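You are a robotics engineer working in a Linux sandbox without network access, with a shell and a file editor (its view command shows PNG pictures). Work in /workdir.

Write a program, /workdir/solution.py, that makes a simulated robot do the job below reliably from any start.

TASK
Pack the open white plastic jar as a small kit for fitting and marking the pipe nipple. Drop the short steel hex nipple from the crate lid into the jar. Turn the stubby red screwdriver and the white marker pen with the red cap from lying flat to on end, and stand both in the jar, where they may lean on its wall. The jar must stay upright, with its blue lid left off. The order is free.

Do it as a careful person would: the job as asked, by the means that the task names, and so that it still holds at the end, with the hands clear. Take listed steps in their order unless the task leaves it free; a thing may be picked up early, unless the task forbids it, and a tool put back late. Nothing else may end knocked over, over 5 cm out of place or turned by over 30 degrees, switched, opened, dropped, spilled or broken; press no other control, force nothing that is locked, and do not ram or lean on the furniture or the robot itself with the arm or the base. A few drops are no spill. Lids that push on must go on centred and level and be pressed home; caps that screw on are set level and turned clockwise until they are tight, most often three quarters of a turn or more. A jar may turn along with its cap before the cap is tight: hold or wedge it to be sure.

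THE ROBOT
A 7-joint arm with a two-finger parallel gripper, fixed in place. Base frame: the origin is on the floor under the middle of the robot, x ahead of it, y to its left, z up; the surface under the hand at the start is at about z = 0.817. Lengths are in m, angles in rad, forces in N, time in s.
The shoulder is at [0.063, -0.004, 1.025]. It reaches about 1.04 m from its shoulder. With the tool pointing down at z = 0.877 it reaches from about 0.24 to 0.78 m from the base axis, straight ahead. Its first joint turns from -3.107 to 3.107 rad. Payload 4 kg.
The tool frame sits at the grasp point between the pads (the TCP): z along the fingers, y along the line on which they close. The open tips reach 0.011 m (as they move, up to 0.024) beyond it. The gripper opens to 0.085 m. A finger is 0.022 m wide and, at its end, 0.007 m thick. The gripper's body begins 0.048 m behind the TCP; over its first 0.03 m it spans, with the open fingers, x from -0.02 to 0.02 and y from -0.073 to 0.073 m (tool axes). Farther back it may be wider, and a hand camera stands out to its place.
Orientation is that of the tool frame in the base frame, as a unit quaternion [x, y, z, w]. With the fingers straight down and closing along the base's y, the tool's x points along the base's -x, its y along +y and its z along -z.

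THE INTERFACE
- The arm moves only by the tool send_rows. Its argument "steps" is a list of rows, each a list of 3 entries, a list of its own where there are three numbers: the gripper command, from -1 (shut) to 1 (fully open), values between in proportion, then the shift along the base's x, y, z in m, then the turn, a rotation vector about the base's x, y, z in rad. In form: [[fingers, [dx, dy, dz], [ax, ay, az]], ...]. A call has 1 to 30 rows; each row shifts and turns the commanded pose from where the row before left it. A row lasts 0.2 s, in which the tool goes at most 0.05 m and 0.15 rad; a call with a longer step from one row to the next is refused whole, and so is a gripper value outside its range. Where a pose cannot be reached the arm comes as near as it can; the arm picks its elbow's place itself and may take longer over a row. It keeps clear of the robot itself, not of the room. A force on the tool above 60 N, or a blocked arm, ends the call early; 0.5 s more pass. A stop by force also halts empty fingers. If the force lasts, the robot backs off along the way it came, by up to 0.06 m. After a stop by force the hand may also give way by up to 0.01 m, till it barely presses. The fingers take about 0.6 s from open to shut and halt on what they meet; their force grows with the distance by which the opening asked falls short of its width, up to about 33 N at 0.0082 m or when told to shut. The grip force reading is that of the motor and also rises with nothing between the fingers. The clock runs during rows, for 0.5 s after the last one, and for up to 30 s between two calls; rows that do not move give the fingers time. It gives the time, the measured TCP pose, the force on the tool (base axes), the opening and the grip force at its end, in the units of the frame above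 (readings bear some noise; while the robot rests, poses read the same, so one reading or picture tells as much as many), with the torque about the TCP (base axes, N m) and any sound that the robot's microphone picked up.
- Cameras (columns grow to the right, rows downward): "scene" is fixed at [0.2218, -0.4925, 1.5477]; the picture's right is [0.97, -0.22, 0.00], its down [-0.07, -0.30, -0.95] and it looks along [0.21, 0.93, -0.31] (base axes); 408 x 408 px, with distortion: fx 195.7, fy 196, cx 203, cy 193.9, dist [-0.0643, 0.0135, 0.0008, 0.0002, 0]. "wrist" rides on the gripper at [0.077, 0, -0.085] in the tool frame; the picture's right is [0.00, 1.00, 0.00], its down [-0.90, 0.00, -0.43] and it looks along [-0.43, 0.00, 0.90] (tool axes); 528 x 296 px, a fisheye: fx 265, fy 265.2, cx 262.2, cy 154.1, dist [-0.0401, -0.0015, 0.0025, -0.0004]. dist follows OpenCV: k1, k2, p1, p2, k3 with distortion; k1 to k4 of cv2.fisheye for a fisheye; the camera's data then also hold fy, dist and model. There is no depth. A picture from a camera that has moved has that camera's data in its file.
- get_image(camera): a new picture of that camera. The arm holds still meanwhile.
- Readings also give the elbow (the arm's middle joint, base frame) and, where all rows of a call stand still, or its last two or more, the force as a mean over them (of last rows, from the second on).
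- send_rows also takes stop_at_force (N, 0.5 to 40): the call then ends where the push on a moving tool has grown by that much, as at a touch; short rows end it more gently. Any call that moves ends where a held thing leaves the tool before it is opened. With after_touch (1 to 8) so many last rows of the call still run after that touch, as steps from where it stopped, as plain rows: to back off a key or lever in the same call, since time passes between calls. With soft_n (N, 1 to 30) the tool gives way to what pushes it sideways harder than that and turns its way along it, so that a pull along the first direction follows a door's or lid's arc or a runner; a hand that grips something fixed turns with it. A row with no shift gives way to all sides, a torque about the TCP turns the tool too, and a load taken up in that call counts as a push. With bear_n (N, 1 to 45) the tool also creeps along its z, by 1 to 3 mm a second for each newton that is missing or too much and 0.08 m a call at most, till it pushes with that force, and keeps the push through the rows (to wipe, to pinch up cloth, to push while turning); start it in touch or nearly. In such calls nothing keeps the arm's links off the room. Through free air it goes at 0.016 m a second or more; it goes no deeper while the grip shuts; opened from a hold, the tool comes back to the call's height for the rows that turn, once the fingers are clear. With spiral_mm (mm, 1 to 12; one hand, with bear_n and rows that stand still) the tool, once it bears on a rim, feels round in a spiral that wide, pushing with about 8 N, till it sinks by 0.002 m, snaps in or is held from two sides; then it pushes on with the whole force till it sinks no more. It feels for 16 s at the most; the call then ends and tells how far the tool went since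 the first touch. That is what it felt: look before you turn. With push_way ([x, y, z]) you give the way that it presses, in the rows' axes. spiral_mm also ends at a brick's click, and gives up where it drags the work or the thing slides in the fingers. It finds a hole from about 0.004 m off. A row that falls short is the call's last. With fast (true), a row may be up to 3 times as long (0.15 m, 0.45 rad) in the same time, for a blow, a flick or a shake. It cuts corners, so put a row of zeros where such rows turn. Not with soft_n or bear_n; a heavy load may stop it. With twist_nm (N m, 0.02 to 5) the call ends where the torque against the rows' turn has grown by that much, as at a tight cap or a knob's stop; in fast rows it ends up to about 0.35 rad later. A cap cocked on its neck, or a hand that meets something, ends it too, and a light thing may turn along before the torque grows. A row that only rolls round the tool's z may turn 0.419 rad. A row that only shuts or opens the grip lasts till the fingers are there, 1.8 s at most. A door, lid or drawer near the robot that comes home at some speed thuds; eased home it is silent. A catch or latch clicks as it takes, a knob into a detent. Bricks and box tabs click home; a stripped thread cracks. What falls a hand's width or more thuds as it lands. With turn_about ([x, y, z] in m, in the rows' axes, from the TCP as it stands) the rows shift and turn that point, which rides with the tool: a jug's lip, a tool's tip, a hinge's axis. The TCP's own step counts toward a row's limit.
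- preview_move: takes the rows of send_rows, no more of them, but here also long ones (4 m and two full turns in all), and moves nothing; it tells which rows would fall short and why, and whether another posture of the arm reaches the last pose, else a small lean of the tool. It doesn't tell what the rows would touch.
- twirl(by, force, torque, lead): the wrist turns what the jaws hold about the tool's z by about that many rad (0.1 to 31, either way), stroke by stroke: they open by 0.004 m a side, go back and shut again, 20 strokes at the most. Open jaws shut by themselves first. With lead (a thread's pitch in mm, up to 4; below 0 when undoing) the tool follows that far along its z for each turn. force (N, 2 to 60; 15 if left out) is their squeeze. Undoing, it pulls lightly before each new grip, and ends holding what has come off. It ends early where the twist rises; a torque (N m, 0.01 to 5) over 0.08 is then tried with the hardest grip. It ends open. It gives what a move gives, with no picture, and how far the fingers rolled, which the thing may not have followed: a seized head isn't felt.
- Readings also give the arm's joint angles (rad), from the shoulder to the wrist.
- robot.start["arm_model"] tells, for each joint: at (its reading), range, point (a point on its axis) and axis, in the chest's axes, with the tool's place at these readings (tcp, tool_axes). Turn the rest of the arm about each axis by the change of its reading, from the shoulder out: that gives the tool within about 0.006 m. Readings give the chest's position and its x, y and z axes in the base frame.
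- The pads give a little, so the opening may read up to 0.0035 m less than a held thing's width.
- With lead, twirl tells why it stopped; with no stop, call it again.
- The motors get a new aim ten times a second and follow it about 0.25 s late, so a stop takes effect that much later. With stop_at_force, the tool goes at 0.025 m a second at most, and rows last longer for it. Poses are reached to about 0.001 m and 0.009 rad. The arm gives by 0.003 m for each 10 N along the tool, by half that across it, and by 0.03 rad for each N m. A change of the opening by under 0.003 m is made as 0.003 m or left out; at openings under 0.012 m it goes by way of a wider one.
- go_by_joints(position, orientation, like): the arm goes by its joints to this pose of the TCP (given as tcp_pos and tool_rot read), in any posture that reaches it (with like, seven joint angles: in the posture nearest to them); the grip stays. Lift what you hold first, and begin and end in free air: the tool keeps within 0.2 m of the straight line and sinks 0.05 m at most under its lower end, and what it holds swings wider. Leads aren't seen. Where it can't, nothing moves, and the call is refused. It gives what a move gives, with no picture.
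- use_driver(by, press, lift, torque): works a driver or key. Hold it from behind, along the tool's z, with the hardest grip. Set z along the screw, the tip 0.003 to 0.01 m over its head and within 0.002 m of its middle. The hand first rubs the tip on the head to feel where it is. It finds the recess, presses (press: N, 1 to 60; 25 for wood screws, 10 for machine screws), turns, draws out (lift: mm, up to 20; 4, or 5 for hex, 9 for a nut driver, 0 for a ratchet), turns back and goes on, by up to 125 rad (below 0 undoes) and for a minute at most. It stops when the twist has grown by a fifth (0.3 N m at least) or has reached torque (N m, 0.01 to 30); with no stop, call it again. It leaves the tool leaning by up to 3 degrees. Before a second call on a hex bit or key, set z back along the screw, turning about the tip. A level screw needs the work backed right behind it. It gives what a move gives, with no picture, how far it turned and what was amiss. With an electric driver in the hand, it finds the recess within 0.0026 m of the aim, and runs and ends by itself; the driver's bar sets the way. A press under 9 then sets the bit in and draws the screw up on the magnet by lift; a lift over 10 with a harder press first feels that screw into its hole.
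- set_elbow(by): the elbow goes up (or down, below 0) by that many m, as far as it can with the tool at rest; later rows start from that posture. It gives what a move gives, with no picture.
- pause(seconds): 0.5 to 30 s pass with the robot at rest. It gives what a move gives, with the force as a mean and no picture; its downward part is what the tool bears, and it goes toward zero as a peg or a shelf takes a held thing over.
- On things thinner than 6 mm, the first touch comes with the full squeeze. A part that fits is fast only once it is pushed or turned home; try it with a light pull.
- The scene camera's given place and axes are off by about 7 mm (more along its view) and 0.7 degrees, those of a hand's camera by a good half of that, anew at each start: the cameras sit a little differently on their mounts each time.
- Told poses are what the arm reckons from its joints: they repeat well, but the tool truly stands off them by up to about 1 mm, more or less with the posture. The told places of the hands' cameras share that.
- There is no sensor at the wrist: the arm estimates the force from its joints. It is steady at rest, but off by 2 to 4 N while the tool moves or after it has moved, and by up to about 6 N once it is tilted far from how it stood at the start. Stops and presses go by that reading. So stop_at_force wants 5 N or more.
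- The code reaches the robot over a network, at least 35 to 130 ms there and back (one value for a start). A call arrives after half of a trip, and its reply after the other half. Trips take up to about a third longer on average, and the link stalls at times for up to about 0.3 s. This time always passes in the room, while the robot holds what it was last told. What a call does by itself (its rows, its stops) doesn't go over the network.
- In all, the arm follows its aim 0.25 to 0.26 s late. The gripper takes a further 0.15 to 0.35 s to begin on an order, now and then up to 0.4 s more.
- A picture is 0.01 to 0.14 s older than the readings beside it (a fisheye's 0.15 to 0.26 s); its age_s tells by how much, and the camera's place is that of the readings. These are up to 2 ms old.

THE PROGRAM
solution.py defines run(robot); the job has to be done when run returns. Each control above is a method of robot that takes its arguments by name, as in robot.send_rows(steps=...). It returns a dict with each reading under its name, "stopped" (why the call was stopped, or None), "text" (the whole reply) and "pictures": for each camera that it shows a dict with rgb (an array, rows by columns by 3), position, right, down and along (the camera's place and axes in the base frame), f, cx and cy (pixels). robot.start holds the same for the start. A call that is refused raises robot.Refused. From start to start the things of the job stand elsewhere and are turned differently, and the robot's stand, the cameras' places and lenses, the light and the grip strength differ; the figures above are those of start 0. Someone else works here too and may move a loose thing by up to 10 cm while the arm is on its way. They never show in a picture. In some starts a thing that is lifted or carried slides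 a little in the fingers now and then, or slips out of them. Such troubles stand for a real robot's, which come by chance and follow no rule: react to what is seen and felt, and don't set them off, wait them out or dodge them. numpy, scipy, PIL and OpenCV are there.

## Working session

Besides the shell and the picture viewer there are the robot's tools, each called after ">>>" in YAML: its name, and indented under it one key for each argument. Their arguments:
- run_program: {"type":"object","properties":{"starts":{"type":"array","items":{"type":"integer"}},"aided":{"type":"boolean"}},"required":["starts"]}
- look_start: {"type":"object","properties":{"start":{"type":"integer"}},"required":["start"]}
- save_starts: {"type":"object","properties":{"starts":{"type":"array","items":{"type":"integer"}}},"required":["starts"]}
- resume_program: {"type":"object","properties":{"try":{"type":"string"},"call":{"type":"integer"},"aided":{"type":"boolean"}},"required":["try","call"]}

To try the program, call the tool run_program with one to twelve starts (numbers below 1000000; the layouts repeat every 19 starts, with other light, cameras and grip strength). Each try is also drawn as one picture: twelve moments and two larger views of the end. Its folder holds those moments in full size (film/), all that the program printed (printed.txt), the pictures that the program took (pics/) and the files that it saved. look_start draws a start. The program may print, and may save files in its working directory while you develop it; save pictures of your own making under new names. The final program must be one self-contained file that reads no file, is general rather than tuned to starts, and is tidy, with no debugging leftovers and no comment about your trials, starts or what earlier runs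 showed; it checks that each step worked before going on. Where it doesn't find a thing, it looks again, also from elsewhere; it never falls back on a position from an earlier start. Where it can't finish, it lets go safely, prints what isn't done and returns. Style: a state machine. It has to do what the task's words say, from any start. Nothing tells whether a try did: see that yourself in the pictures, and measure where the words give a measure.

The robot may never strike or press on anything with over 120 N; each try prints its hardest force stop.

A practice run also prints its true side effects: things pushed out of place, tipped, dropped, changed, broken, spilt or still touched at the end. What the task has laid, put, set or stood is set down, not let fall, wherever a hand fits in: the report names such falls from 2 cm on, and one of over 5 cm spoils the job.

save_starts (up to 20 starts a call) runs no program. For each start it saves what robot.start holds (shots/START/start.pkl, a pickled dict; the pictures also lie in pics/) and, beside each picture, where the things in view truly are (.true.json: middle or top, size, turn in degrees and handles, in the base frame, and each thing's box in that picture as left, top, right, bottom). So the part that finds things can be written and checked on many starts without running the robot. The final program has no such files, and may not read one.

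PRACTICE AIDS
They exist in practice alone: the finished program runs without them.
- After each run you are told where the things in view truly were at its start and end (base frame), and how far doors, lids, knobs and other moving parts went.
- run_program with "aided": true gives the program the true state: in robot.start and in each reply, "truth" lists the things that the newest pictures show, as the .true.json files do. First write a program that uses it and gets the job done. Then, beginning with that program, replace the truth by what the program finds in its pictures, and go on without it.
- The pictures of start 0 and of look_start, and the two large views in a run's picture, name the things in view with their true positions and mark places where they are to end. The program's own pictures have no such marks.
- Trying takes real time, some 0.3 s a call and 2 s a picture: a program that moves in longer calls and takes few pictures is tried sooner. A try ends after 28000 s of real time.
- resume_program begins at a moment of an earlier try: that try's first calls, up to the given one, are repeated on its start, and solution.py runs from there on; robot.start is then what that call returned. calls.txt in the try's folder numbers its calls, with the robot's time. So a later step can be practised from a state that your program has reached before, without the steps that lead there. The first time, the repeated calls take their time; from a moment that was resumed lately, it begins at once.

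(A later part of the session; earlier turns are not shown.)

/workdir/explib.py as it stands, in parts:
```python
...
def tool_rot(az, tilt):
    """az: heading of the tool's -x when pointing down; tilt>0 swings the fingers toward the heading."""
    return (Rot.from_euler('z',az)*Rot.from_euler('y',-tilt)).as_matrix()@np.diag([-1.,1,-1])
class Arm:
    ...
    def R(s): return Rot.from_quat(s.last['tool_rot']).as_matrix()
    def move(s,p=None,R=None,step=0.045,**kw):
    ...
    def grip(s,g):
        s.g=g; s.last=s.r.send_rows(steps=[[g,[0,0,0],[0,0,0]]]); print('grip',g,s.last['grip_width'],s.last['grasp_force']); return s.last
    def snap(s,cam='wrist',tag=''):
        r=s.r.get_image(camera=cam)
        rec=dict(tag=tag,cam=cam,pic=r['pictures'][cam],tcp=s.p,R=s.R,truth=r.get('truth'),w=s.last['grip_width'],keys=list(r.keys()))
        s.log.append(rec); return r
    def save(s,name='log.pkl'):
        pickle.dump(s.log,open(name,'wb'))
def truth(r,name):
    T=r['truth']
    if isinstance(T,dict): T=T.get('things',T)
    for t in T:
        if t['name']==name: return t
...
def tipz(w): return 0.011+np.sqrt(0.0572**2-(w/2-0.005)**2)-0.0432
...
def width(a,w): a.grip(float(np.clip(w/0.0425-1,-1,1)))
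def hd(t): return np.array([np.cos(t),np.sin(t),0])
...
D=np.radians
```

View /workdir/tmp/a.png

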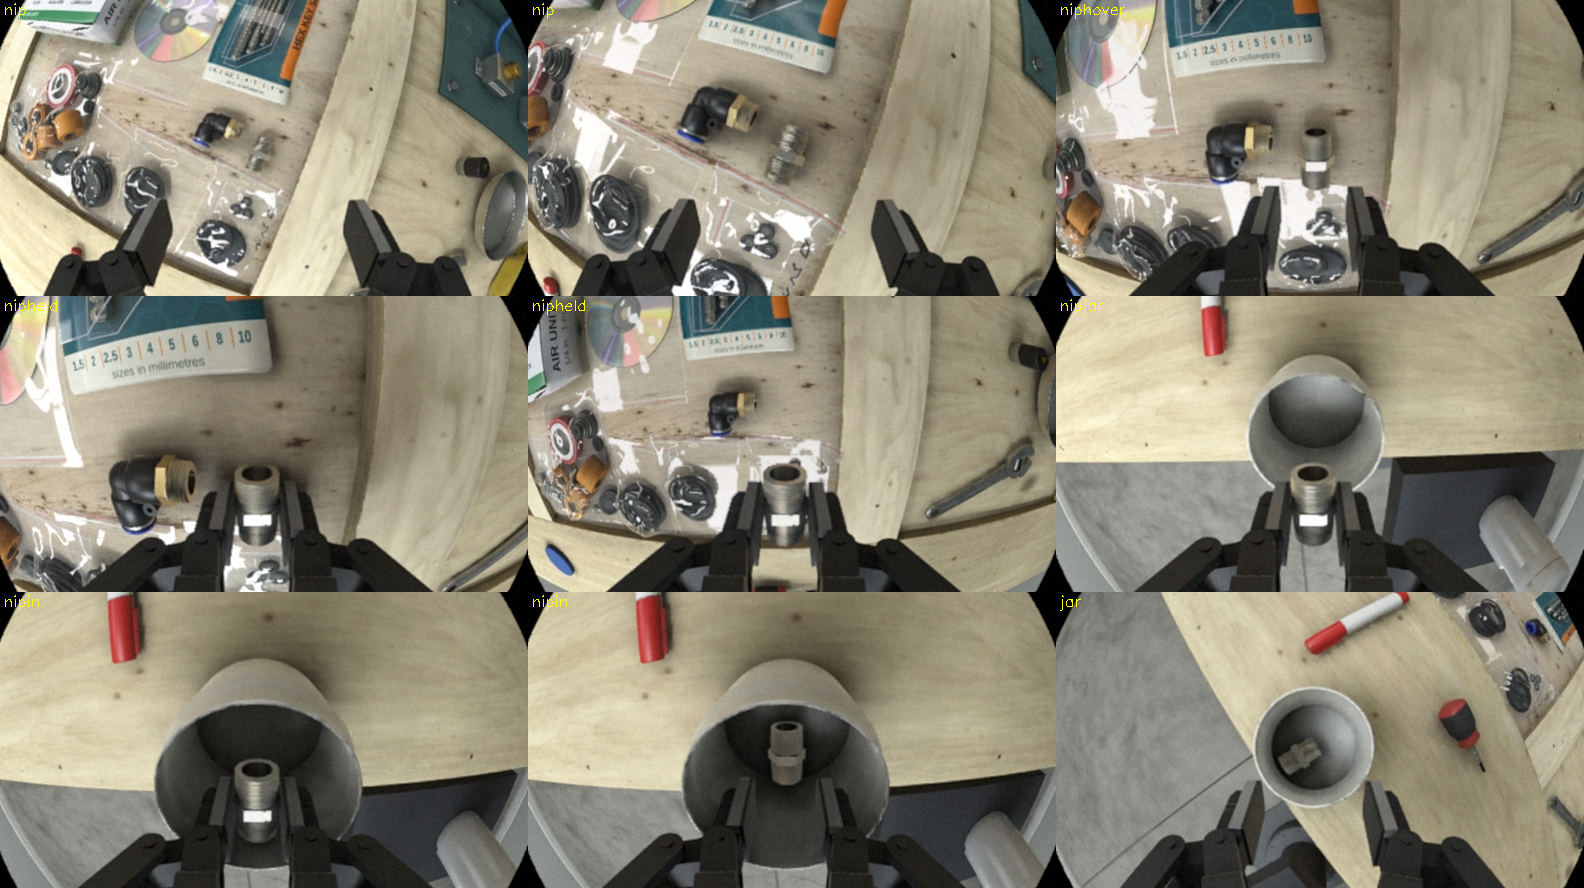

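View /workdir/tmp/b.png

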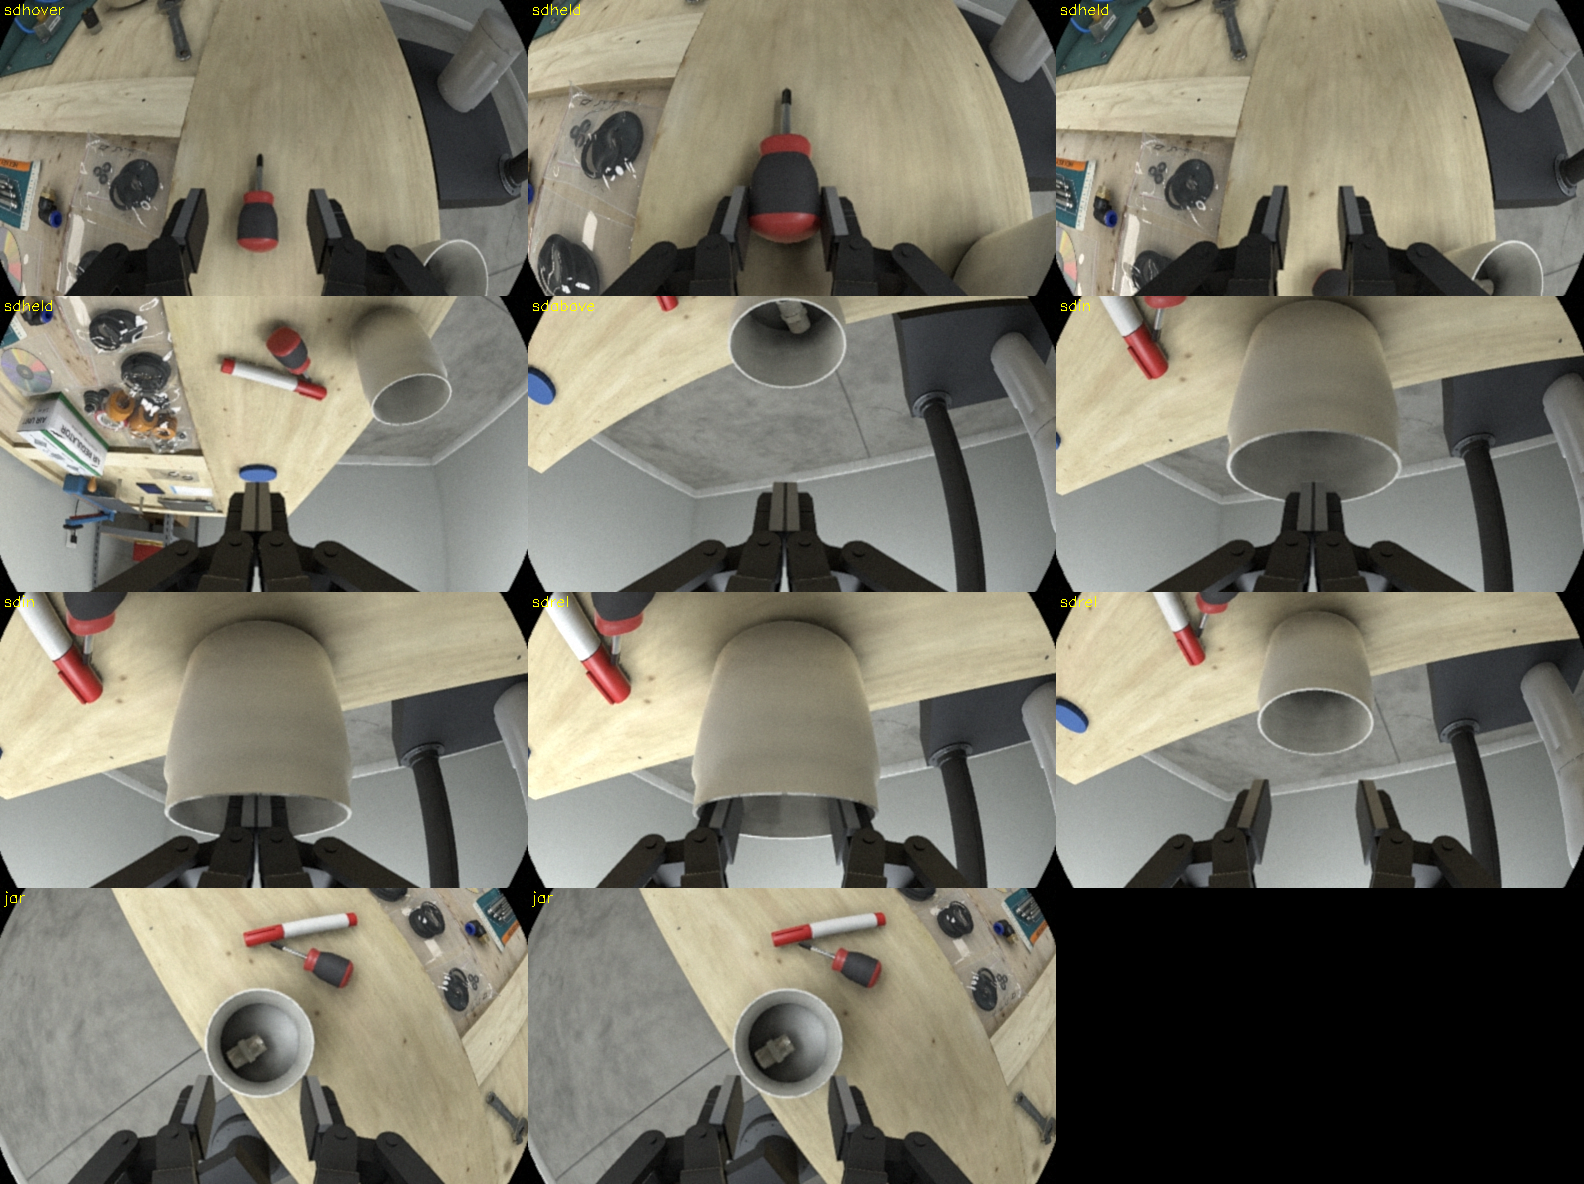

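>>> run_program:
  starts: [19,38,57]
  aided: true

```text
start 19: the program ran to its end; ended at 83 s after 48 calls; force stops 0; side effects: none; picture: runs/005_start19/film.png
truly, at the start (base frame, m): steel hex nipple middle [0.682, 0.231, 0.81], turned 88.0 degrees; white parts jar middle [0.286, 0.333, 0.861], turned -153.0 degrees; stubby screwdriver middle [0.43, 0.246, 0.833], turned -86.0 degrees; marker pen middle [0.411, 0.42, 0.826], turned -90.0 degrees; adjustable spanner middle [0.59, -0.04, 0.808], turned -65.0 degrees; 53 mm O-ring middle [0.566, 0.233, 0.804], turned -90.0 degrees; flat flange gasket middle [0.567, 0.235, 0.801], turned -90.0 degrees; 45 mm O-ring middle [0.574, 0.246, 0.808], turned -90.0 degrees; 9 x 16 x 3.5 mm stem seal middle [0.572, 0.241, 0.803], turned -90.0 degrees; o-ring bag middle [0.595, 0.235, 0.804]; small o-ring bag middle [0.62, 0.235, 0.802]; pressure switch middle [0.77, -0.05, 0.83], turned -90.0 degrees
truly, at the end (base frame, m): steel hex nipple middle [0.28, 0.31, 0.831], turned -81.0 degrees; white parts jar middle [0.283, 0.332, 0.861], turned -151.0 degrees; stubby screwdriver middle [0.295, 0.327, 0.866], turned 132.0 degrees; marker pen middle [0.411, 0.42, 0.826], turned -90.0 degrees; marker cap middle [0.359, 0.419, 0.825], turned -90.0 degrees; 53 mm O-ring middle [0.566, 0.233, 0.804], turned -90.0 degrees; flat flange gasket middle [0.567, 0.235, 0.801], turned -90.0 degrees; 45 mm O-ring middle [0.574, 0.246, 0.808], turned -90.0 degrees; 9 x 16 x 3.5 mm stem seal middle [0.572, 0.241, 0.803], turned -90.0 degrees; 28 x 50 x 5 mm rod seal middle [0.578, 0.347, 0.804], turned -90.0 degrees; 43 x 59 x 6.5 mm piston seal middle [0.565, 0.426, 0.812], turned -90.0 degrees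; 64 mm O-ring middle [0.571, 0.427, 0.817], turned -90.0 degrees; grey rubber washer middle [0.584, 0.345, 0.801], turned -90.0 degrees; grey rubber diaphragm middle [0.567, 0.426, 0.801], turned -90.0 degrees; 28 x 50 x 7 mm rod seal middle [0.596, 0.343, 0.81], turned -90.0 degrees; 42 x 65 x 7 mm piston seal middle [0.573, 0.425, 0.805], turned -90.0 degrees
 [0.821, 0.842]}
   T {'name': 'white parts jar', 'centre': [0.283, 0.332, 0.861], 'size': [0.088, 0.088, 0.088], 'yaw': -151.0, 'tilt': 0, 'foot_top_z': [0.817, 0.905]}
   T {'name': 'stubby screwdriver', 'centre': [0.295, 0.327, 0.866], 'size': [0.095, 0.036, 0.033], 'yaw': 132.0, 'tilt': 102, 'foot_top_z': [0.815, 0.916], 'handles': [[0.298, 0.323, 0.891]]}
   T {'name': 'marker pen', 'centre': [0.411, 0.42, 0.826], 'size': [0.018, 0.018, 0.123], 'yaw': -90.0, 'tilt': 90, 'foot_top_z': [0.815, 0.836]}
   T {'name': 'marker cap', 'centre': [0.359, 0.419, 0.825], 'size': [0.02, 0.018, 0.043], 'yaw': -90.0, 'tilt': 90, 'foot_top_z': [0.814, 0.837]}
move err [-0.0007 -0.0002  0.0001] 0.0053 F [-1.9, 1.2, -0.3] w 0.0435 0.0 q [0.161, 0.522, -0.592, 1.351, -0.269, 1.606, -1.124]
move err [ 0.0004  0.0001 -0.001 ] 0.0087 F [-1.0, 0.1, -0.6] w 0.0435 0.0 q [0.061, -0.052, -0.86, 2.197, -0.103, 0.539, 0.124]
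   T {'name': 'steel hex nipple', 'centre': [0.28, 0.31, 0.831], 'size': [0.024, 0.021, 0.037], 'yaw': -81.0, 'tilt': 90, 'foot_top_z': [0.821, 0.842]}
   T {'name': 'white parts jar', 'centre': [0.283, 0.332, 0.861], 'size': [0.088, 0.088, 0.088], 'yaw': -151.0, 'tilt': 0, 'foot_top_z': [0.817, 0.905]}
   T {'name': 'stubby screwdriver', 'centre': [0.295, 0.327, 0.866], 'size': [0.095, 0.036, 0.033], 'yaw': 132.0, 'tilt': 102, 'foot_top_z': [0.815, 0.916], 'handles': [[0.298, 0.323, 0.891]]}
   T {'name': 'marker pen', 'centre': [0.411, 0.42, 0.826], 'size': [0.018, 0.018, 0.123], 'yaw': -90.0, 'tilt': 90, 'foot_top_z': [0.815, 0.836]}
   T {'name': 'marker cap', 'centre': [0.359, 0.419, 0.825], 'size': [0.02, 0.018, 0.043], 'yaw': -90.0, 'tilt': 90, 'foot_top_z': [0.814, 0.837]}
   T {'name': 'steel hex nipple', 'centre': [0.28, 0.31, 0.831], 'size': [0.024, 0.021, 0.037], 'yaw': -81.0, 'tilt': 90, 'foot_top_z': [0.821, 0.842]}
   T {'name': 'white parts jar', 'centre': [0.283, 0.332, 0.861], 'size': [0.088, 0.088, 0.088], 'yaw': -151.0, 'tilt': 0, 'foot_top_z': [0.817, 0.905]}
   T {'name': 'stubby screwdriver', 'centre': [0.295, 0.327, 0.866], 'size': [0.095, 0.036, 0.033], 'yaw': 132.0, 'tilt': 102, 'foot_top_z': [0.815, 0.916], 'handles': [[0.298, 0.323, 0.891]]}
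   T {'name': 'marker pen', 'centre': [0.411, 0.42, 0.826], 'size': [0.018, 0.018, 0.123], 'yaw': -90.0, 'tilt': 90, 'foot_top_z': [0.815, 0.836]}
   T {'name': 'marker cap', 'centre': [0.359, 0.419, 0.825], 'size': [0.02, 0.018, 0.043], 'yaw': -90.0, 'tilt': 90, 'foot_top_z': [0.814, 0.837]}

start 38: the program ran to its end; ended at 80 s after 48 calls; force stops 0; side effects: none; picture: runs/005_start38/film.png
truly, at the start (base frame, m): steel hex nipple middle [0.682, 0.231, 0.81], turned 88.0 degrees; white parts jar middle [0.286, 0.333, 0.861], turned -153.0 degrees; stubby screwdriver middle [0.43, 0.246, 0.833], turned -86.0 degrees; marker pen middle [0.411, 0.42, 0.826], turned -90.0 degrees
truly, at the end (base frame, m): steel hex nipple middle [0.281, 0.313, 0.831], turned -48.0 degrees; white parts jar middle [0.284, 0.332, 0.861], turned -153.0 degrees; stubby screwdriver middle [0.367, 0.406, 0.832], turned 101.0 degrees; marker pen middle [0.41, 0.422, 0.826], turned -93.0 degrees; marker cap middle [0.359, 0.423, 0.825], turned -93.0 degrees; 53 mm O-ring middle [0.566, 0.233, 0.804], turned -90.0 degrees; flat flange gasket middle [0.567, 0.235, 0.801], turned -90.0 degrees; 45 mm O-ring middle [0.574, 0.246, 0.808], turned -90.0 degrees; 9 x 16 x 3.5 mm stem seal middle [0.572, 0.241, 0.803], turned -90.0 degrees; 28 x 50 x 5 mm rod seal middle [0.578, 0.347, 0.804], turned -90.0 degrees; 43 x 59 x 6.5 mm piston seal middle [0.565, 0.426, 0.812], turned -90.0 degrees; 64 mm O-ring middle [0.571, 0.427, 0.817], turned -90.0 degrees; grey rubber washer middle [0.584, 0.345, 0.801], turned -90.0 degrees; grey rubber diaphragm middle [0.567, 0.426, 0.801], turned -90.0 degrees; 28 x 50 x 7 mm rod seal middle [0.596, 0.343, 0.81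], turned -90.0 degrees; 42 x 65 x 7 mm piston seal middle [0.573, 0.425, 0.805], turned -90.0 degrees
': [0.816, 0.847]}
   T {'name': 'white parts jar', 'centre': [0.284, 0.332, 0.861], 'size': [0.088, 0.088, 0.088], 'yaw': -153.0, 'tilt': 0, 'foot_top_z': [0.817, 0.905]}
   T {'name': 'stubby screwdriver', 'centre': [0.367, 0.406, 0.832], 'size': [0.095, 0.036, 0.033], 'yaw': 101.0, 'tilt': 178, 'foot_top_z': [0.814, 0.85], 'handles': [[0.372, 0.381, 0.834]]}
   T {'name': 'marker pen', 'centre': [0.41, 0.422, 0.826], 'size': [0.018, 0.018, 0.123], 'yaw': -93.0, 'tilt': 90, 'foot_top_z': [0.815, 0.837]}
   T {'name': 'marker cap', 'centre': [0.359, 0.423, 0.825], 'size': [0.02, 0.018, 0.043], 'yaw': -93.0, 'tilt': 90, 'foot_top_z': [0.814, 0.837]}
move err [-0.0006 -0.0001  0.0004] 0.0028 F [0.7, 0.5, 1.8] w 0.0432 0.0 q [0.178, 0.518, -0.553, 1.372, -0.281, 1.588, -1.101]
move err [ 0.0001  0.0001 -0.0003] 0.0079 F [1.0, 2.9, 1.7] w 0.0432 0.0 q [0.108, -0.058, -0.813, 2.203, -0.105, 0.534, 0.122]
   T {'name': 'steel hex nipple', 'centre': [0.281, 0.313, 0.831], 'size': [0.024, 0.021, 0.037], 'yaw': -48.0, 'tilt': 90, 'foot_top_z': [0.816, 0.847]}
   T {'name': 'white parts jar', 'centre': [0.284, 0.332, 0.861], 'size': [0.088, 0.088, 0.088], 'yaw': -153.0, 'tilt': 0, 'foot_top_z': [0.817, 0.905]}
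   T {'name': 'stubby screwdriver', 'centre': [0.367, 0.406, 0.832], 'size': [0.095, 0.036, 0.033], 'yaw': 101.0, 'tilt': 178, 'foot_top_z': [0.814, 0.85], 'handles': [[0.372, 0.381, 0.834]]}
   T {'name': 'marker pen', 'centre': [0.41, 0.422, 0.826], 'size': [0.018, 0.018, 0.123], 'yaw': -93.0, 'tilt': 90, 'foot_top_z': [0.815, 0.837]}
   T {'name': 'marker cap', 'centre': [0.359, 0.423, 0.825], 'size': [0.02, 0.018, 0.043], 'yaw': -93.0, 'tilt': 90, 'foot_top_z': [0.814, 0.837]}
   T {'name': 'steel hex nipple', 'centre': [0.281, 0.313, 0.831], 'size': [0.024, 0.021, 0.037], 'yaw': -48.0, 'tilt': 90, 'foot_top_z': [0.816, 0.847]}
   T {'name': 'white parts jar', 'centre': [0.284, 0.332, 0.861], 'size': [0.088, 0.088, 0.088], 'yaw': -153.0, 'tilt': 0, 'foot_top_z': [0.817, 0.905]}
   T {'name': 'stubby screwdriver', 'centre': [0.367, 0.406, 0.832], 'size': [0.095, 0.036, 0.033], 'yaw': 101.0, 'tilt': 178, 'foot_top_z': [0.814, 0.85], 'handles': [[0.372, 0.381, 0.834]]}
   T {'name': 'marker pen', 'centre': [0.41, 0.422, 0.826], 'size': [0.018, 0.018, 0.123], 'yaw': -93.0, 'tilt': 90, 'foot_top_z': [0.815, 0.837]}
   T {'name': 'marker cap', 'centre': [0.359, 0.423, 0.825], 'size': [0.02, 0.018, 0.043], 'yaw': -93.0, 'tilt': 90, 'foot_top_z': [0.814, 0.837]}

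start 57: the program ran to its end; ended at 80 s after 48 calls; force stops 0; side effects: none; picture: runs/005_start57/film.png
truly, at the start (base frame, m): steel hex nipple middle [0.682, 0.231, 0.81], turned 88.0 degrees; white parts jar middle [0.286, 0.333, 0.861], turned -153.0 degrees; stubby screwdriver middle [0.43, 0.246, 0.833], turned -86.0 degrees; marker pen middle [0.411, 0.42, 0.826], turned -90.0 degrees; adjustable spanner middle [0.59, -0.04, 0.808], turned -65.0 degrees
truly, at the end (base frame, m): steel hex nipple middle [0.272, 0.316, 0.831], turned -106.0 degrees; white parts jar middle [0.286, 0.332, 0.861], turned -153.0 degrees; stubby screwdriver middle [0.298, 0.331, 0.865], turned 165.0 degrees; marker pen middle [0.411, 0.42, 0.826], turned -90.0 degrees; marker cap middle [0.359, 0.419, 0.825], turned -90.0 degrees; 53 mm O-ring middle [0.566, 0.233, 0.804], turned -90.0 degrees; flat flange gasket middle [0.567, 0.235, 0.801], turned -90.0 degrees; 45 mm O-ring middle [0.574, 0.246, 0.808], turned -90.0 degrees; 9 x 16 x 3.5 mm stem seal middle [0.572, 0.241, 0.803], turned -90.0 degrees; 28 x 50 x 5 mm rod seal middle [0.578, 0.347, 0.804], turned -90.0 degrees; 43 x 59 x 6.5 mm piston seal middle [0.565, 0.426, 0.812], turned -90.0 degrees; 64 mm O-ring middle [0.571, 0.427, 0.817], turned -90.0 degrees; grey rubber washer middle [0.584, 0.345, 0.801], turned -90.0 degrees; grey rubber diaphragm middle [0.567, 0.426, 0.801], turned -90.0 degrees; 28 x 50 x 7 mm rod seal middle [0.596, 0.343, 0.81], turned -90.0 degrees; 42 x 65 x 7 mm piston seal middle [0.573, 0.425, 0.805], turned -90.0 degrees
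op_z': [0.816, 0.847]}
   T {'name': 'white parts jar', 'centre': [0.286, 0.332, 0.861], 'size': [0.088, 0.088, 0.088], 'yaw': -153.0, 'tilt': 0, 'foot_top_z': [0.817, 0.905]}
   T {'name': 'stubby screwdriver', 'centre': [0.298, 0.331, 0.865], 'size': [0.095, 0.036, 0.033], 'yaw': 165.0, 'tilt': 104, 'foot_top_z': [0.815, 0.915], 'handles': [[0.303, 0.33, 0.89]]}
   T {'name': 'marker pen', 'centre': [0.411, 0.42, 0.826], 'size': [0.018, 0.018, 0.123], 'yaw': -90.0, 'tilt': 90, 'foot_top_z': [0.815, 0.836]}
   T {'name': 'marker cap', 'centre': [0.359, 0.419, 0.825], 'size': [0.02, 0.018, 0.043], 'yaw': -90.0, 'tilt': 90, 'foot_top_z': [0.814, 0.837]}
move err [ 0.0003 -0.0005  0.0002] 0.0019 F [2.4, 0.1, -0.2] w 0.0437 0.1 q [0.161, 0.527, -0.597, 1.34, -0.262, 1.614, -1.124]
move err [-0.0002 -0.0001  0.0007] 0.0084 F [1.3, 0.0, 1.6] w 0.0437 0.0 q [0.04, -0.059, -0.867, 2.194, -0.131, 0.55, 0.15]
   T {'name': 'steel hex nipple', 'centre': [0.272, 0.316, 0.831], 'size': [0.024, 0.021, 0.037], 'yaw': -106.0, 'tilt': 90, 'foot_top_z': [0.816, 0.847]}
   T {'name': 'white parts jar', 'centre': [0.286, 0.332, 0.861], 'size': [0.088, 0.088, 0.088], 'yaw': -153.0, 'tilt': 0, 'foot_top_z': [0.817, 0.905]}
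   T {'name': 'stubby screwdriver', 'centre': [0.298, 0.331, 0.865], 'size': [0.095, 0.036, 0.033], 'yaw': 165.0, 'tilt': 104, 'foot_top_z': [0.815, 0.915], 'handles': [[0.303, 0.33, 0.89]]}
   T {'name': 'marker pen', 'centre': [0.411, 0.42, 0.826], 'size': [0.018, 0.018, 0.123], 'yaw': -90.0, 'tilt': 90, 'foot_top_z': [0.815, 0.836]}
   T {'name': 'marker cap', 'centre': [0.359, 0.419, 0.825], 'size': [0.02, 0.018, 0.043], 'yaw': -90.0, 'tilt': 90, 'foot_top_z': [0.814, 0.837]}
   T {'name': 'steel hex nipple', 'centre': [0.272, 0.316, 0.831], 'size': [0.024, 0.021, 0.037], 'yaw': -106.0, 'tilt': 90, 'foot_top_z': [0.816, 0.847]}
   T {'name': 'white parts jar', 'centre': [0.286, 0.332, 0.861], 'size': [0.088, 0.088, 0.088], 'yaw': -153.0, 'tilt': 0, 'foot_top_z': [0.817, 0.905]}
   T {'name': 'stubby screwdriver', 'centre': [0.298, 0.331, 0.865], 'size': [0.095, 0.036, 0.033], 'yaw': 165.0, 'tilt': 104, 'foot_top_z': [0.815, 0.915], 'handles': [[0.303, 0.33, 0.89]]}
   T {'name': 'marker pen', 'centre': [0.411, 0.42, 0.826], 'size': [0.018, 0.018, 0.123], 'yaw': -90.0, 'tilt': 90, 'foot_top_z': [0.815, 0.836]}
   T {'name': 'marker cap', 'centre': [0.359, 0.419, 0.825], 'size': [0.02, 0.018, 0.043], 'yaw': -90.0, 'tilt': 90, 'foot_top_z': [0.814, 0.837]}
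```

```bash
cd /workdir; for s in 19 38 57; do echo == $s; grep -v "marker\|^[a-z_ ]*:" runs/005_start$s/printed.txt | sed -e "s/'size': [^]]*\], //; s/'name': //; s/ q \[.*//" | awk '!/^   T/ {print; next} {k=$2 $3; if (last[k]!=$0) print; last[k]=$0}' | cut -c1-200; done
```

```text
== 19
joints want [0.36 0.52 0.   1.45 0.   0.73 0.  ] got [0.365, 0.513, 0.019, 1.457, -0.017, 0.723, 0.016] err [-0.0004  0.0003 -0.0001] t 7.9
   T {'steel hex nipple', 'centre': [0.682, 0.231, 0.81], 'yaw': 88.0, 'tilt': 90, 'foot_top_z': [0.8, 0.821]}
   T {'white parts jar', 'centre': [0.286, 0.333, 0.861], 'yaw': -153.0, 'tilt': 0, 'foot_top_z': [0.817, 0.905]}
   T {'stubby screwdriver', 'centre': [0.43, 0.246, 0.833], 'yaw': -86.0, 'tilt': 0, 'foot_top_z': [0.817, 0.85], 'handles': [[0.428, 0.272, 0.833]]}
move err [ 0.0004 -0.0001  0.0011] 0.0033 F [0.6, -1.8, -0.2] w 0.0852 0.1
grip -0.22352941176470587 0.0337 0.1
move err [ 0.0002 -0.0002 -0.0011] 0.0046 F [-0.5, -1.7, -0.6] w 0.0337 0.0
move err [-0.0004  0.      0.0006] 0.0085 F [-0.2, -2.1, -0.1] w 0.0337 0.0
grip -1 0.024 40.4
move err [-0.0011  0.0004 -0.0004] 0.0028 F [-1.2, -1.6, -2.8] w 0.024 39.6
   T {'steel hex nipple', 'centre': [0.681, 0.231, 0.94], 'yaw': 88.0, 'tilt': 90, 'foot_top_z': [0.93, 0.95]}
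move err [-0.0006 -0.0007  0.0002] 0.0049 F [-1.4, -1.4, -0.5] w 0.024 39.9
   T {'steel hex nipple', 'centre': [0.27, 0.333, 0.943], 'yaw': 88.0, 'tilt': 90, 'foot_top_z': [0.933, 0.954]}
move err [ 0.0006 -0.0001  0.0001] 0.0035 F [-0.2, -1.0, -0.9] w 0.024 40.0
   T {'steel hex nipple', 'centre': [0.271, 0.334, 0.882], 'yaw': 88.0, 'tilt': 90, 'foot_top_z': [0.872, 0.892]}
grip -0.2941176470588236 0.0304 0.0
   T {'steel hex nipple', 'centre': [0.277, 0.306, 0.831], 'yaw': -81.0, 'tilt': 90, 'foot_top_z': [0.821, 0.842]}
   T {'white parts jar', 'centre': [0.281, 0.328, 0.861], 'yaw': -151.0, 'tilt': 0, 'foot_top_z': [0.817, 0.905]}
move err [-0.0002  0.001   0.0005] 0.0045 F [-0.8, -0.7, 0.2] w 0.0304 0.0
grip 0.17647058823529416 0.0503 0.1
move err [ 0.0011  0.0007 -0.0005] 0.0062 F [-1.0, -1.4, -0.6] w 0.0503 0.1
   T {'steel hex nipple', 'centre': [0.277, 0.307, 0.831], 'yaw': -80.0, 'tilt': 90, 'foot_top_z': [0.821, 0.842]}
   T {'white parts jar', 'centre': [0.28, 0.329, 0.861], 'yaw': -150.0, 'tilt': 0, 'foot_top_z': [0.817, 0.905]}
move err [ 0.0002 -0.0002  0.0003] 0.0027 F [0.1, -0.9, -0.6] w 0.0503 0.1
joints want [ 0.98  0.96  0.    1.02  0.51  1.88 -2.51] got [0.984, 0.956, 0.005, 1.021, 0.511, 1.878, -2.506] err [-0.0005  0.0005 -0.0001] t 39.7
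move err [ 0.0003 -0.001  -0.0001] 0.0035 F [0.8, -0.8, 1.2] w 0.0503 0.0
move err [-0.      0.0003  0.0002] 0.0035 F [0.1, -2.3, 2.0] w 0.0503 0.0
grip -1 0.0355 39.7
   T {'stubby screwdriver', 'centre': [0.43, 0.246, 0.834], 'yaw': -86.0, 'tilt': 0, 'foot_top_z': [0.817, 0.85], 'handles': [[0.428, 0.272, 0.833]]}
move err [0.0003 0.0001 0.0004] 0.0 F [1.6, -2.7, 0.4] w 0.0355 40.1
   T {'stubby screwdriver', 'centre': [0.43, 0.246, 0.934], 'yaw': -86.0, 'tilt': 0, 'foot_top_z': [0.917, 0.951], 'handles': [[0.428, 0.272, 0.933]]}
move err [-0.0004  0.0005 -0.0005] 0.0075 F [-0.2, 0.5, -0.9] w 0.0355 39.5
   T {'stubby screwdriver', 'centre': [0.426, 0.301, 0.969], 'yaw': 178.0, 'tilt': 90, 'foot_top_z': [0.922, 1.017], 'handles': [[0.426, 0.301, 0.995]]}
move err [-0.     -0.0002 -0.0001] 0.0061 F [-1.8, 0.3, -1.7] w 0.0355 39.3
   T {'stubby screwdriver', 'centre': [0.283, 0.334, 0.981], 'yaw': -30.0, 'tilt': 85, 'foot_top_z': [0.932, 1.03], 'handles': [[0.281, 0.336, 1.007]]}
move err [0.0005 0.0006 0.0011] 0.006 F [-0.6, 0.5, -0.9] w 0.0355 39.7
   T {'stubby screwdriver', 'centre': [0.283, 0.335, 0.887], 'yaw': -25.0, 'tilt': 85, 'foot_top_z': [0.838, 0.936], 'handles': [[0.28, 0.336, 0.913]]}
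stopped stopped in row 1: the force on the tool changed by as much as was asked; the commanded pose now lies on the row's line, as far along as the tool got
move err [-0.0002  0.0002  0.0078] 0.0036 F [-1.2, 0.6, 0.4] w 0.0355 39.9
joints allow a turn about the tool's z of: [2.443, -5.411]
stopped in row 1: the force on the tool changed by as much as was asked; the commanded pose now lies on the row's line, as far along as the tool got tip [0.28579005 0.3333194  0.82179112]
   T {'steel hex nipple', 'centre': [0.277, 0.307, 0.831], 'yaw': -81.0, 'tilt': 90, 'foot_top_z': [0.821, 0.842]}
   T {'white parts jar', 'centre': [0.28, 0.329, 0.861], 'yaw': -151.0, 'tilt': 0, 'foot_top_z': [0.817, 0.905]}
   T {'stubby screwdriver', 'centre': [0.282, 0.335, 0.869], 'yaw': -26.0, 'tilt': 85, 'foot_top_z': [0.82, 0.918], 'handles': [[0.28, 0.336, 0.895]]}
grip 0.011764705882352677 0.0435 0.0
   T {'steel hex nipple', 'centre': [0.28, 0.31, 0.831], 'yaw': -81.0, 'tilt': 90, 'foot_top_z': [0.821, 0.842]}
   T {'white parts jar', 'centre': [0.283, 0.332, 0.861], 'yaw': -151.0, 'tilt': 0, 'foot_top_z': [0.817, 0.905]}
   T {'stubby screwdriver', 'centre': [0.295, 0.327, 0.866], 'yaw': 132.0, 'tilt': 102, 'foot_top_z': [0.815, 0.916], 'handles': [[0.298, 0.323, 0.891]]}
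move err [ 0.0004 -0.0007  0.0004] 0.0028 F [-1.7, 0.2, -0.4] w 0.0435 0.0
move err [-0.0007 -0.0002  0.0001] 0.0053 F [-1.9, 1.2, -0.3] w 0.0435 0.0
move err [ 0.0004  0.0001 -0.001 ] 0.0087 F [-1.0, 0.1, -0.6] w 0.0435 0.0
== 38
joints want [0.36 0.52 0.   1.45 0.   0.73 0.  ] got [0.368, 0.511, 0.026, 1.459, -0.024, 0.721, 0.019] err [-0.0002 -0.0002 -0.    ] t 8.0
   T {'steel hex nipple', 'centre': [0.682, 0.231, 0.81], 'yaw': 88.0, 'tilt': 90, 'foot_top_z': [0.8, 0.821]}
   T {'white parts jar', 'centre': [0.286, 0.333, 0.861], 'yaw': -153.0, 'tilt': 0, 'foot_top_z': [0.817, 0.905]}
   T {'stubby screwdriver', 'centre': [0.43, 0.246, 0.833], 'yaw': -86.0, 'tilt': 0, 'foot_top_z': [0.817, 0.85], 'handles': [[0.428, 0.272, 0.833]]}
move err [0.0004 0.0006 0.0003] 0.0026 F [-0.4, 3.0, 1.9] w 0.0852 0.1
grip -0.22352941176470587 0.0327 0.1
move err [ 0.0003  0.0001 -0.    ] 0.0035 F [-0.6, 1.2, 1.6] w 0.0333 0.0
move err [ 0.0001  0.0003 -0.0003] 0.0058 F [-0.3, 0.3, 2.5] w 0.0327 0.1
grip -1 0.024 21.0
move err [ 0.0004 -0.0004 -0.0013] 0.002 F [-0.8, 1.0, -0.8] w 0.024 20.4
   T {'steel hex nipple', 'centre': [0.683, 0.231, 0.939], 'yaw': 88.0, 'tilt': 90, 'foot_top_z': [0.928, 0.949]}
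move err [-0.0002  0.0003  0.0009] 0.0028 F [-0.9, 0.5, 0.1] w 0.024 21.2
   T {'steel hex nipple', 'centre': [0.271, 0.334, 0.944], 'yaw': 88.0, 'tilt': 90, 'foot_top_z': [0.934, 0.954]}
move err [ 0.0005 -0.0008  0.    ] 0.0028 F [-0.7, 0.5, 1.8] w 0.024 20.4
   T {'steel hex nipple', 'centre': [0.272, 0.333, 0.882], 'yaw': 88.0, 'tilt': 90, 'foot_top_z': [0.871, 0.892]}
grip -0.2941176470588236 0.0297 0.0
   T {'steel hex nipple', 'centre': [0.281, 0.313, 0.831], 'yaw': -48.0, 'tilt': 90, 'foot_top_z': [0.816, 0.847]}
   T {'white parts jar', 'centre': [0.284, 0.332, 0.861], 'yaw': -153.0, 'tilt': 0, 'foot_top_z': [0.817, 0.905]}
move err [-0.0003 -0.0002 -0.0001] 0.0045 F [0.2, 0.7, 0.9] w 0.0297 0.1
grip 0.17647058823529416 0.0504 0.0
move err [ 0.0004  0.0001 -0.0003] 0.0057 F [-0.4, 2.1, 1.8] w 0.0504 0.1
move err [-0.0005 -0.0003 -0.0002] 0.0018 F [-0.4, 1.2, 0.6] w 0.0504 0.0
joints want [ 0.98  0.96  0.    1.02  0.51  1.88 -2.51] got [0.984, 0.955, 0.007, 1.025, 0.508, 1.873, -2.512] err [-0.0003  0.0001 -0.0004] t 38.4
move err [ 0.001  -0.0003  0.0004] 0.0049 F [-0.9, -2.5, 2.7] w 0.0504 0.1
move err [-0.001   0.     -0.0003] 0.0035 F [-0.3, -1.9, 2.6] w 0.0504 0.1
grip -1 0.0357 21.0
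   T {'stubby screwdriver', 'centre': [0.429, 0.246, 0.834], 'yaw': -86.0, 'tilt': 2, 'foot_top_z': [0.817, 0.851], 'handles': [[0.427, 0.271, 0.833]]}
stopped stopped in row 3: the held thing left the tool; the commanded pose is now the measured one
move err [0.0003 0.0005 0.0008] 0.0027 F [-1.0, -1.0, 2.7] w 0.0 17.0
   T {'stubby screwdriver', 'centre': [0.366, 0.406, 0.833], 'yaw': 99.0, 'tilt': 174, 'foot_top_z': [0.812, 0.853], 'handles': [[0.37, 0.381, 0.834]]}
move err [ 0.0003 -0.0001  0.    ] 0.0068 F [0.8, 2.1, -0.6] w 0.0 16.7
   T {'stubby screwdriver', 'centre': [0.367, 0.406, 0.832], 'yaw': 101.0, 'tilt': 178, 'foot_top_z': [0.814, 0.85], 'handles': [[0.372, 0.381, 0.834]]}
move err [ 0.0004  0.0005 -0.0007] 0.0072 F [-0.4, 0.5, 2.8] w 0.0 16.7
move err [-0.0003 -0.0002 -0.0002] 0.0089 F [-0.7, 0.6, 0.3] w 0.0 16.9
move err [-0.0005  0.0003  0.0005] 0.0082 F [-1.2, 0.8, 2.1] w 0.0 16.7
joints allow a turn about the tool's z of: [2.443, -5.411]
grip 0.011764705882352677 0.0429 0.1
move err [ 0.0006 -0.0001 -0.    ] 0.0047 F [0.4, 1.7, 1.1] w 0.0432 0.1
move err [-0.0006 -0.0001  0.0004] 0.0028 F [0.7, 0.5, 1.8] w 0.0432 0.0
move err [ 0.0001  0.0001 -0.0003] 0.0079 F [1.0, 2.9, 1.7] w 0.0432 0.0
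== 57
joints want [0.36 0.52 0.   1.45 0.   0.73 0.  ] got [0.349, 0.517, -0.009, 1.449, 0.01, 0.733, -0.012] err [-0.0002  0.0002 -0.0001] t 7.6
   T {'steel hex nipple', 'centre': [0.682, 0.231, 0.81], 'yaw': 88.0, 'tilt': 90, 'foot_top_z': [0.8, 0.821]}
   T {'white parts jar', 'centre': [0.286, 0.333, 0.861], 'yaw': -153.0, 'tilt': 0, 'foot_top_z': [0.817, 0.905]}
   T {'stubby screwdriver', 'centre': [0.43, 0.246, 0.833], 'yaw': -86.0, 'tilt': 0, 'foot_top_z': [0.817, 0.85], 'handles': [[0.428, 0.272, 0.833]]}
move err [0.0008 0.0002 0.0002] 0.0072 F [2.0, 0.0, 1.1] w 0.085 0.1
grip -0.22352941176470587 0.0324 0.0
move err [-0.0005  0.0008  0.0002] 0.0046 F [1.1, 0.7, -0.4] w 0.0324 0.1
move err [ 0.0004 -0.0006 -0.0001] 0.0067 F [0.3, 0.7, 0.9] w 0.0324 0.0
grip -1 0.0242 24.7
move err [-0.0005 -0.0008  0.    ] 0.0028 F [0.6, 0.4, -1.7] w 0.0242 24.5
   T {'steel hex nipple', 'centre': [0.682, 0.231, 0.94], 'yaw': 88.0, 'tilt': 90, 'foot_top_z': [0.93, 0.951]}
move err [0.0001 0.0007 0.0002] 0.0045 F [1.6, -0.2, 0.0] w 0.0238 24.6
   T {'steel hex nipple', 'centre': [0.271, 0.336, 0.944], 'yaw': 88.0, 'tilt': 90, 'foot_top_z': [0.932, 0.956]}
move err [ 0.0002  0.0002 -0.0004] 0.0028 F [0.4, 0.3, 0.1] w 0.0238 24.7
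   T {'steel hex nipple', 'centre': [0.271, 0.335, 0.882], 'yaw': 88.0, 'tilt': 90, 'foot_top_z': [0.87, 0.894]}
grip -0.2941176470588236 0.0304 0.1
   T {'steel hex nipple', 'centre': [0.27, 0.316, 0.831], 'yaw': -105.0, 'tilt': 90, 'foot_top_z': [0.816, 0.847]}
   T {'white parts jar', 'centre': [0.285, 0.332, 0.861], 'yaw': -153.0, 'tilt': 0, 'foot_top_z': [0.817, 0.905]}
move err [-0.0003  0.0001 -0.0002] 0.0049 F [0.7, 0.7, -0.3] w 0.0304 0.0
grip 0.17647058823529416 0.0503 0.0
move err [0.0009 0.0003 0.0009] 0.0015 F [0.8, -0.5, 2.2] w 0.0503 0.1
move err [ 0.0002 -0.0011  0.0001] 0.0 F [1.3, 0.3, 0.3] w 0.0503 0.0
joints want [ 0.98  0.96  0.    1.02  0.51  1.88 -2.51] got [0.988, 0.953, 0.012, 1.026, 0.51, 1.871, -2.501] err [ 0.0002 -0.0001  0.0003] t 38.3
move err [-0.0003  0.0006 -0.0003] 0.0038 F [-1.9, 2.2, 1.5] w 0.0503 0.1
move err [-0.0005 -0.001   0.0005] 0.0019 F [-0.9, 1.5, -0.8] w 0.0503 0.1
grip -1 0.0359 24.9
   T {'stubby screwdriver', 'centre': [0.43, 0.246, 0.834], 'yaw': -87.0, 'tilt': 1, 'foot_top_z': [0.817, 0.85], 'handles': [[0.429, 0.272, 0.833]]}
move err [ 0.0001  0.0006 -0.0001] 0.0027 F [-1.4, 2.2, -1.5] w 0.0355 24.4
   T {'stubby screwdriver', 'centre': [0.43, 0.246, 0.934], 'yaw': -87.0, 'tilt': 1, 'foot_top_z': [0.917, 0.951], 'handles': [[0.428, 0.272, 0.933]]}
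move err [ 0.0001  0.0004 -0.0006] 0.0103 F [2.7, -1.4, 0.3] w 0.0355 24.9
   T {'stubby screwdriver', 'centre': [0.426, 0.301, 0.969], 'yaw': -146.0, 'tilt': 89, 'foot_top_z': [0.921, 1.017], 'handles': [[0.426, 0.301, 0.995]]}
move err [ 0.0002 -0.0009 -0.0008] 0.0079 F [2.0, -0.5, -0.1] w 0.0343 22.5
   T {'stubby screwdriver', 'centre': [0.282, 0.333, 0.978], 'yaw': -44.0, 'tilt': 85, 'foot_top_z': [0.929, 1.027], 'handles': [[0.28, 0.335, 1.004]]}
move err [0.0001 0.0002 0.0002] 0.0056 F [2.0, -1.1, -1.0] w 0.0339 22.0
   T {'stubby screwdriver', 'centre': [0.282, 0.335, 0.884], 'yaw': -38.0, 'tilt': 85, 'foot_top_z': [0.835, 0.933], 'handles': [[0.28, 0.336, 0.91]]}
stopped stopped in row 1: the force on the tool changed by as much as was asked; the commanded pose now lies on the row's line, as far along as the tool got
move err [-0.0002  0.0002  0.0102] 0.0041 F [0.2, -0.9, 1.5] w 0.0339 21.8
joints allow a turn about the tool's z of: [2.443, -5.411]
stopped in row 1: the force on the tool changed by as much as was asked; the commanded pose now lies on the row's line, as far along as the tool got tip [0.28559612 0.33339849 0.82424592]
   T {'stubby screwdriver', 'centre': [0.282, 0.335, 0.869], 'yaw': -39.0, 'tilt': 85, 'foot_top_z': [0.82, 0.918], 'handles': [[0.28, 0.336, 0.895]]}
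grip 0.011764705882352677 0.0437 0.0
   T {'steel hex nipple', 'centre': [0.272, 0.316, 0.831], 'yaw': -106.0, 'tilt': 90, 'foot_top_z': [0.816, 0.847]}
   T {'white parts jar', 'centre': [0.286, 0.332, 0.861], 'yaw': -153.0, 'tilt': 0, 'foot_top_z': [0.817, 0.905]}
   T {'stubby screwdriver', 'centre': [0.298, 0.331, 0.865], 'yaw': 165.0, 'tilt': 104, 'foot_top_z': [0.815, 0.915], 'handles': [[0.303, 0.33, 0.89]]}
move err [-0.0002 -0.0001  0.0001] 0.0049 F [1.1, -1.4, -0.4] w 0.0437 0.2
move err [ 0.0003 -0.0005  0.0002] 0.0019 F [2.4, 0.1, -0.2] w 0.0437 0.1
move err [-0.0002 -0.0001  0.0007] 0.0084 F [1.3, 0.0, 1.6] w 0.0437 0.0
```

```bash
cd /workdir; cat runs/005_start38/calls.txt | sed -n 20,34p; cat > exp3.py <<'EOF'
def run(robot):
    a=Arm(robot); a.g=0.176
    try: go(a,robot)
    finally: a.save()
def sd(r):
    t=truth(r,'stubby screwdriver'); print('   SD',t and (t['centre'],t['yaw'],t['tilt'],t['handles'])); return t
def go(a,robot):
    for back,gam in ((0.022,50),(0.031,50),(0.031,50),(0.036,50)):
        t=sd(a.snap()); th=D(t['yaw']); C=np.array(t['centre'])
        G=C-hd(th)*back
        g=D(gam); R=tool_rot(th+np.pi,-g)
        zt=0.817+0.003+tipz(0.033)*np.cos(g)+0.011*np.sin(g)
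        k=(zt-G[2])/np.cos(g); P=G-k*R[:,2]
        a.move(P+[0,0,0.03],R); a.move(P,stop_at_force=8); a.grip(-1); sd(a.snap())
        for dz in (0.02,0.03,0.05):
            r=a.move(a.p+[0,0,dz],step=0.02); sd(a.snap())
            if r['grip_width']<0.02: return
        a.move(P+[0,0,0.01],step=0.03); a.move(P,stop_at_force=6); width(a,0.05); a.move(P+[0,0,0.05])
EOF
cat explib.py exp3.py > solution.py
```

```text
20 27.1 s send_rows
21 29.3 s send_rows
22 29.4 s get_image
23 30.5 s send_rows
24 38.4 s go_by_joints
25 38.5 s get_image
26 39.5 s send_rows
27 41.2 s send_rows
28 42.6 s send_rows
29 42.7 s get_image
30 44.0 s send_rows
31 44.1 s get_image
32 47.1 s send_rows
33 47.1 s get_image
34 49.3 s send_rows
```

>>> resume_program:
  try: "runs/005_start38"
  call: 25
  aided: true

```text
start 38: the program ran to its end; ended at 46 s after 11 calls; force stops 0; side effects: none; picture: runs/006_start38/film.png
truly, at the start (base frame, m): steel hex nipple middle [0.682, 0.231, 0.81], turned 88.0 degrees; white parts jar middle [0.286, 0.333, 0.861], turned -153.0 degrees; stubby screwdriver middle [0.43, 0.246, 0.833], turned -86.0 degrees; marker pen middle [0.411, 0.42, 0.826], turned -90.0 degrees
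truly, at the end (base frame, m): white parts jar middle [0.284, 0.332, 0.861], turned -153.0 degrees; stubby screwdriver middle [0.411, 0.227, 0.834], turned -100.0 degrees; marker pen middle [0.411, 0.42, 0.826], turned -90.0 degrees; marker cap middle [0.359, 0.419, 0.825], turned -90.0 degrees; 53 mm O-ring middle [0.566, 0.233, 0.804], turned -90.0 degrees; 45 mm O-ring middle [0.574, 0.246, 0.808], turned -90.0 degrees; flat flange gasket middle [0.567, 0.235, 0.801], turned -90.0 degrees; 9 x 16 x 3.5 mm stem seal middle [0.572, 0.241, 0.803], turned -90.0 degrees; 28 x 50 x 5 mm rod seal middle [0.578, 0.347, 0.804], turned -90.0 degrees; grey rubber washer middle [0.584, 0.345, 0.801], turned -90.0 degrees; 28 x 50 x 7 mm rod seal middle [0.596, 0.343, 0.81], turned -90.0 degrees; 46 mm O-ring middle [0.599, 0.349, 0.815], turned -91.0 degrees; o-ring bag middle [0.595, 0.235, 0.804]; rod seal bag middle [0.596, 0.337, 0.805]; 14 mm O-ring middle [0.614, 0.235, 0.802], turned -90.0 degrees; 43 x 59 x 6.5 mm piston seal middle [0.565, 0.426, 0.812], turned -90.0 degrees
   SD ([0.43, 0.246, 0.833], -86.0, 0, [[0.428, 0.272, 0.833]])
move err [ 0.0007 -0.0004  0.0007] 0.009 F [-0.8, -2.4, 3.1] w 0.0504 0.1 q [0.983, 1.03, 0.019, 1.112, 0.496, 1.73, -2.574]
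move err [-0.0006  0.0001 -0.0002] 0.0045 F [-0.3, -2.0, 2.9] w 0.0504 0.0 q [0.974, 1.075, -0.005, 1.122, 0.504, 1.688, -2.613]
grip -1 0.0357 20.7
   SD ([0.43, 0.246, 0.834], -85.0, 0, [[0.428, 0.271, 0.833]])
move err [-0.0002  0.0002 -0.0001] 0.0 F [-1.6, -1.2, 1.4] w 0.0357 20.8 q [0.976, 1.044, -0.002, 1.117, 0.504, 1.716, -2.594]
   SD ([0.43, 0.246, 0.854], -85.0, 0, [[0.427, 0.272, 0.853]])
move err [0.     0.0002 0.0003] 0.0 F [-0.4, -2.8, 1.9] w 0.0357 20.4 q [0.979, 1.0, 0.005, 1.105, 0.504, 1.763, -2.564]
   SD ([0.43, 0.246, 0.883], -85.0, 0, [[0.427, 0.272, 0.883]])
stopped stopped in row 3: the held thing left the tool; the commanded pose is now the measured one
move err [ 0.0003  0.0001 -0.0003] 0.0 F [-0.3, -0.6, 2.6] w 0.0 16.4 q [0.984, 0.937, 0.019, 1.065, 0.51, 1.848, -2.506]
   SD ([0.413, 0.226, 0.834], -100.0, 16, [[0.417, 0.252, 0.834]])
```

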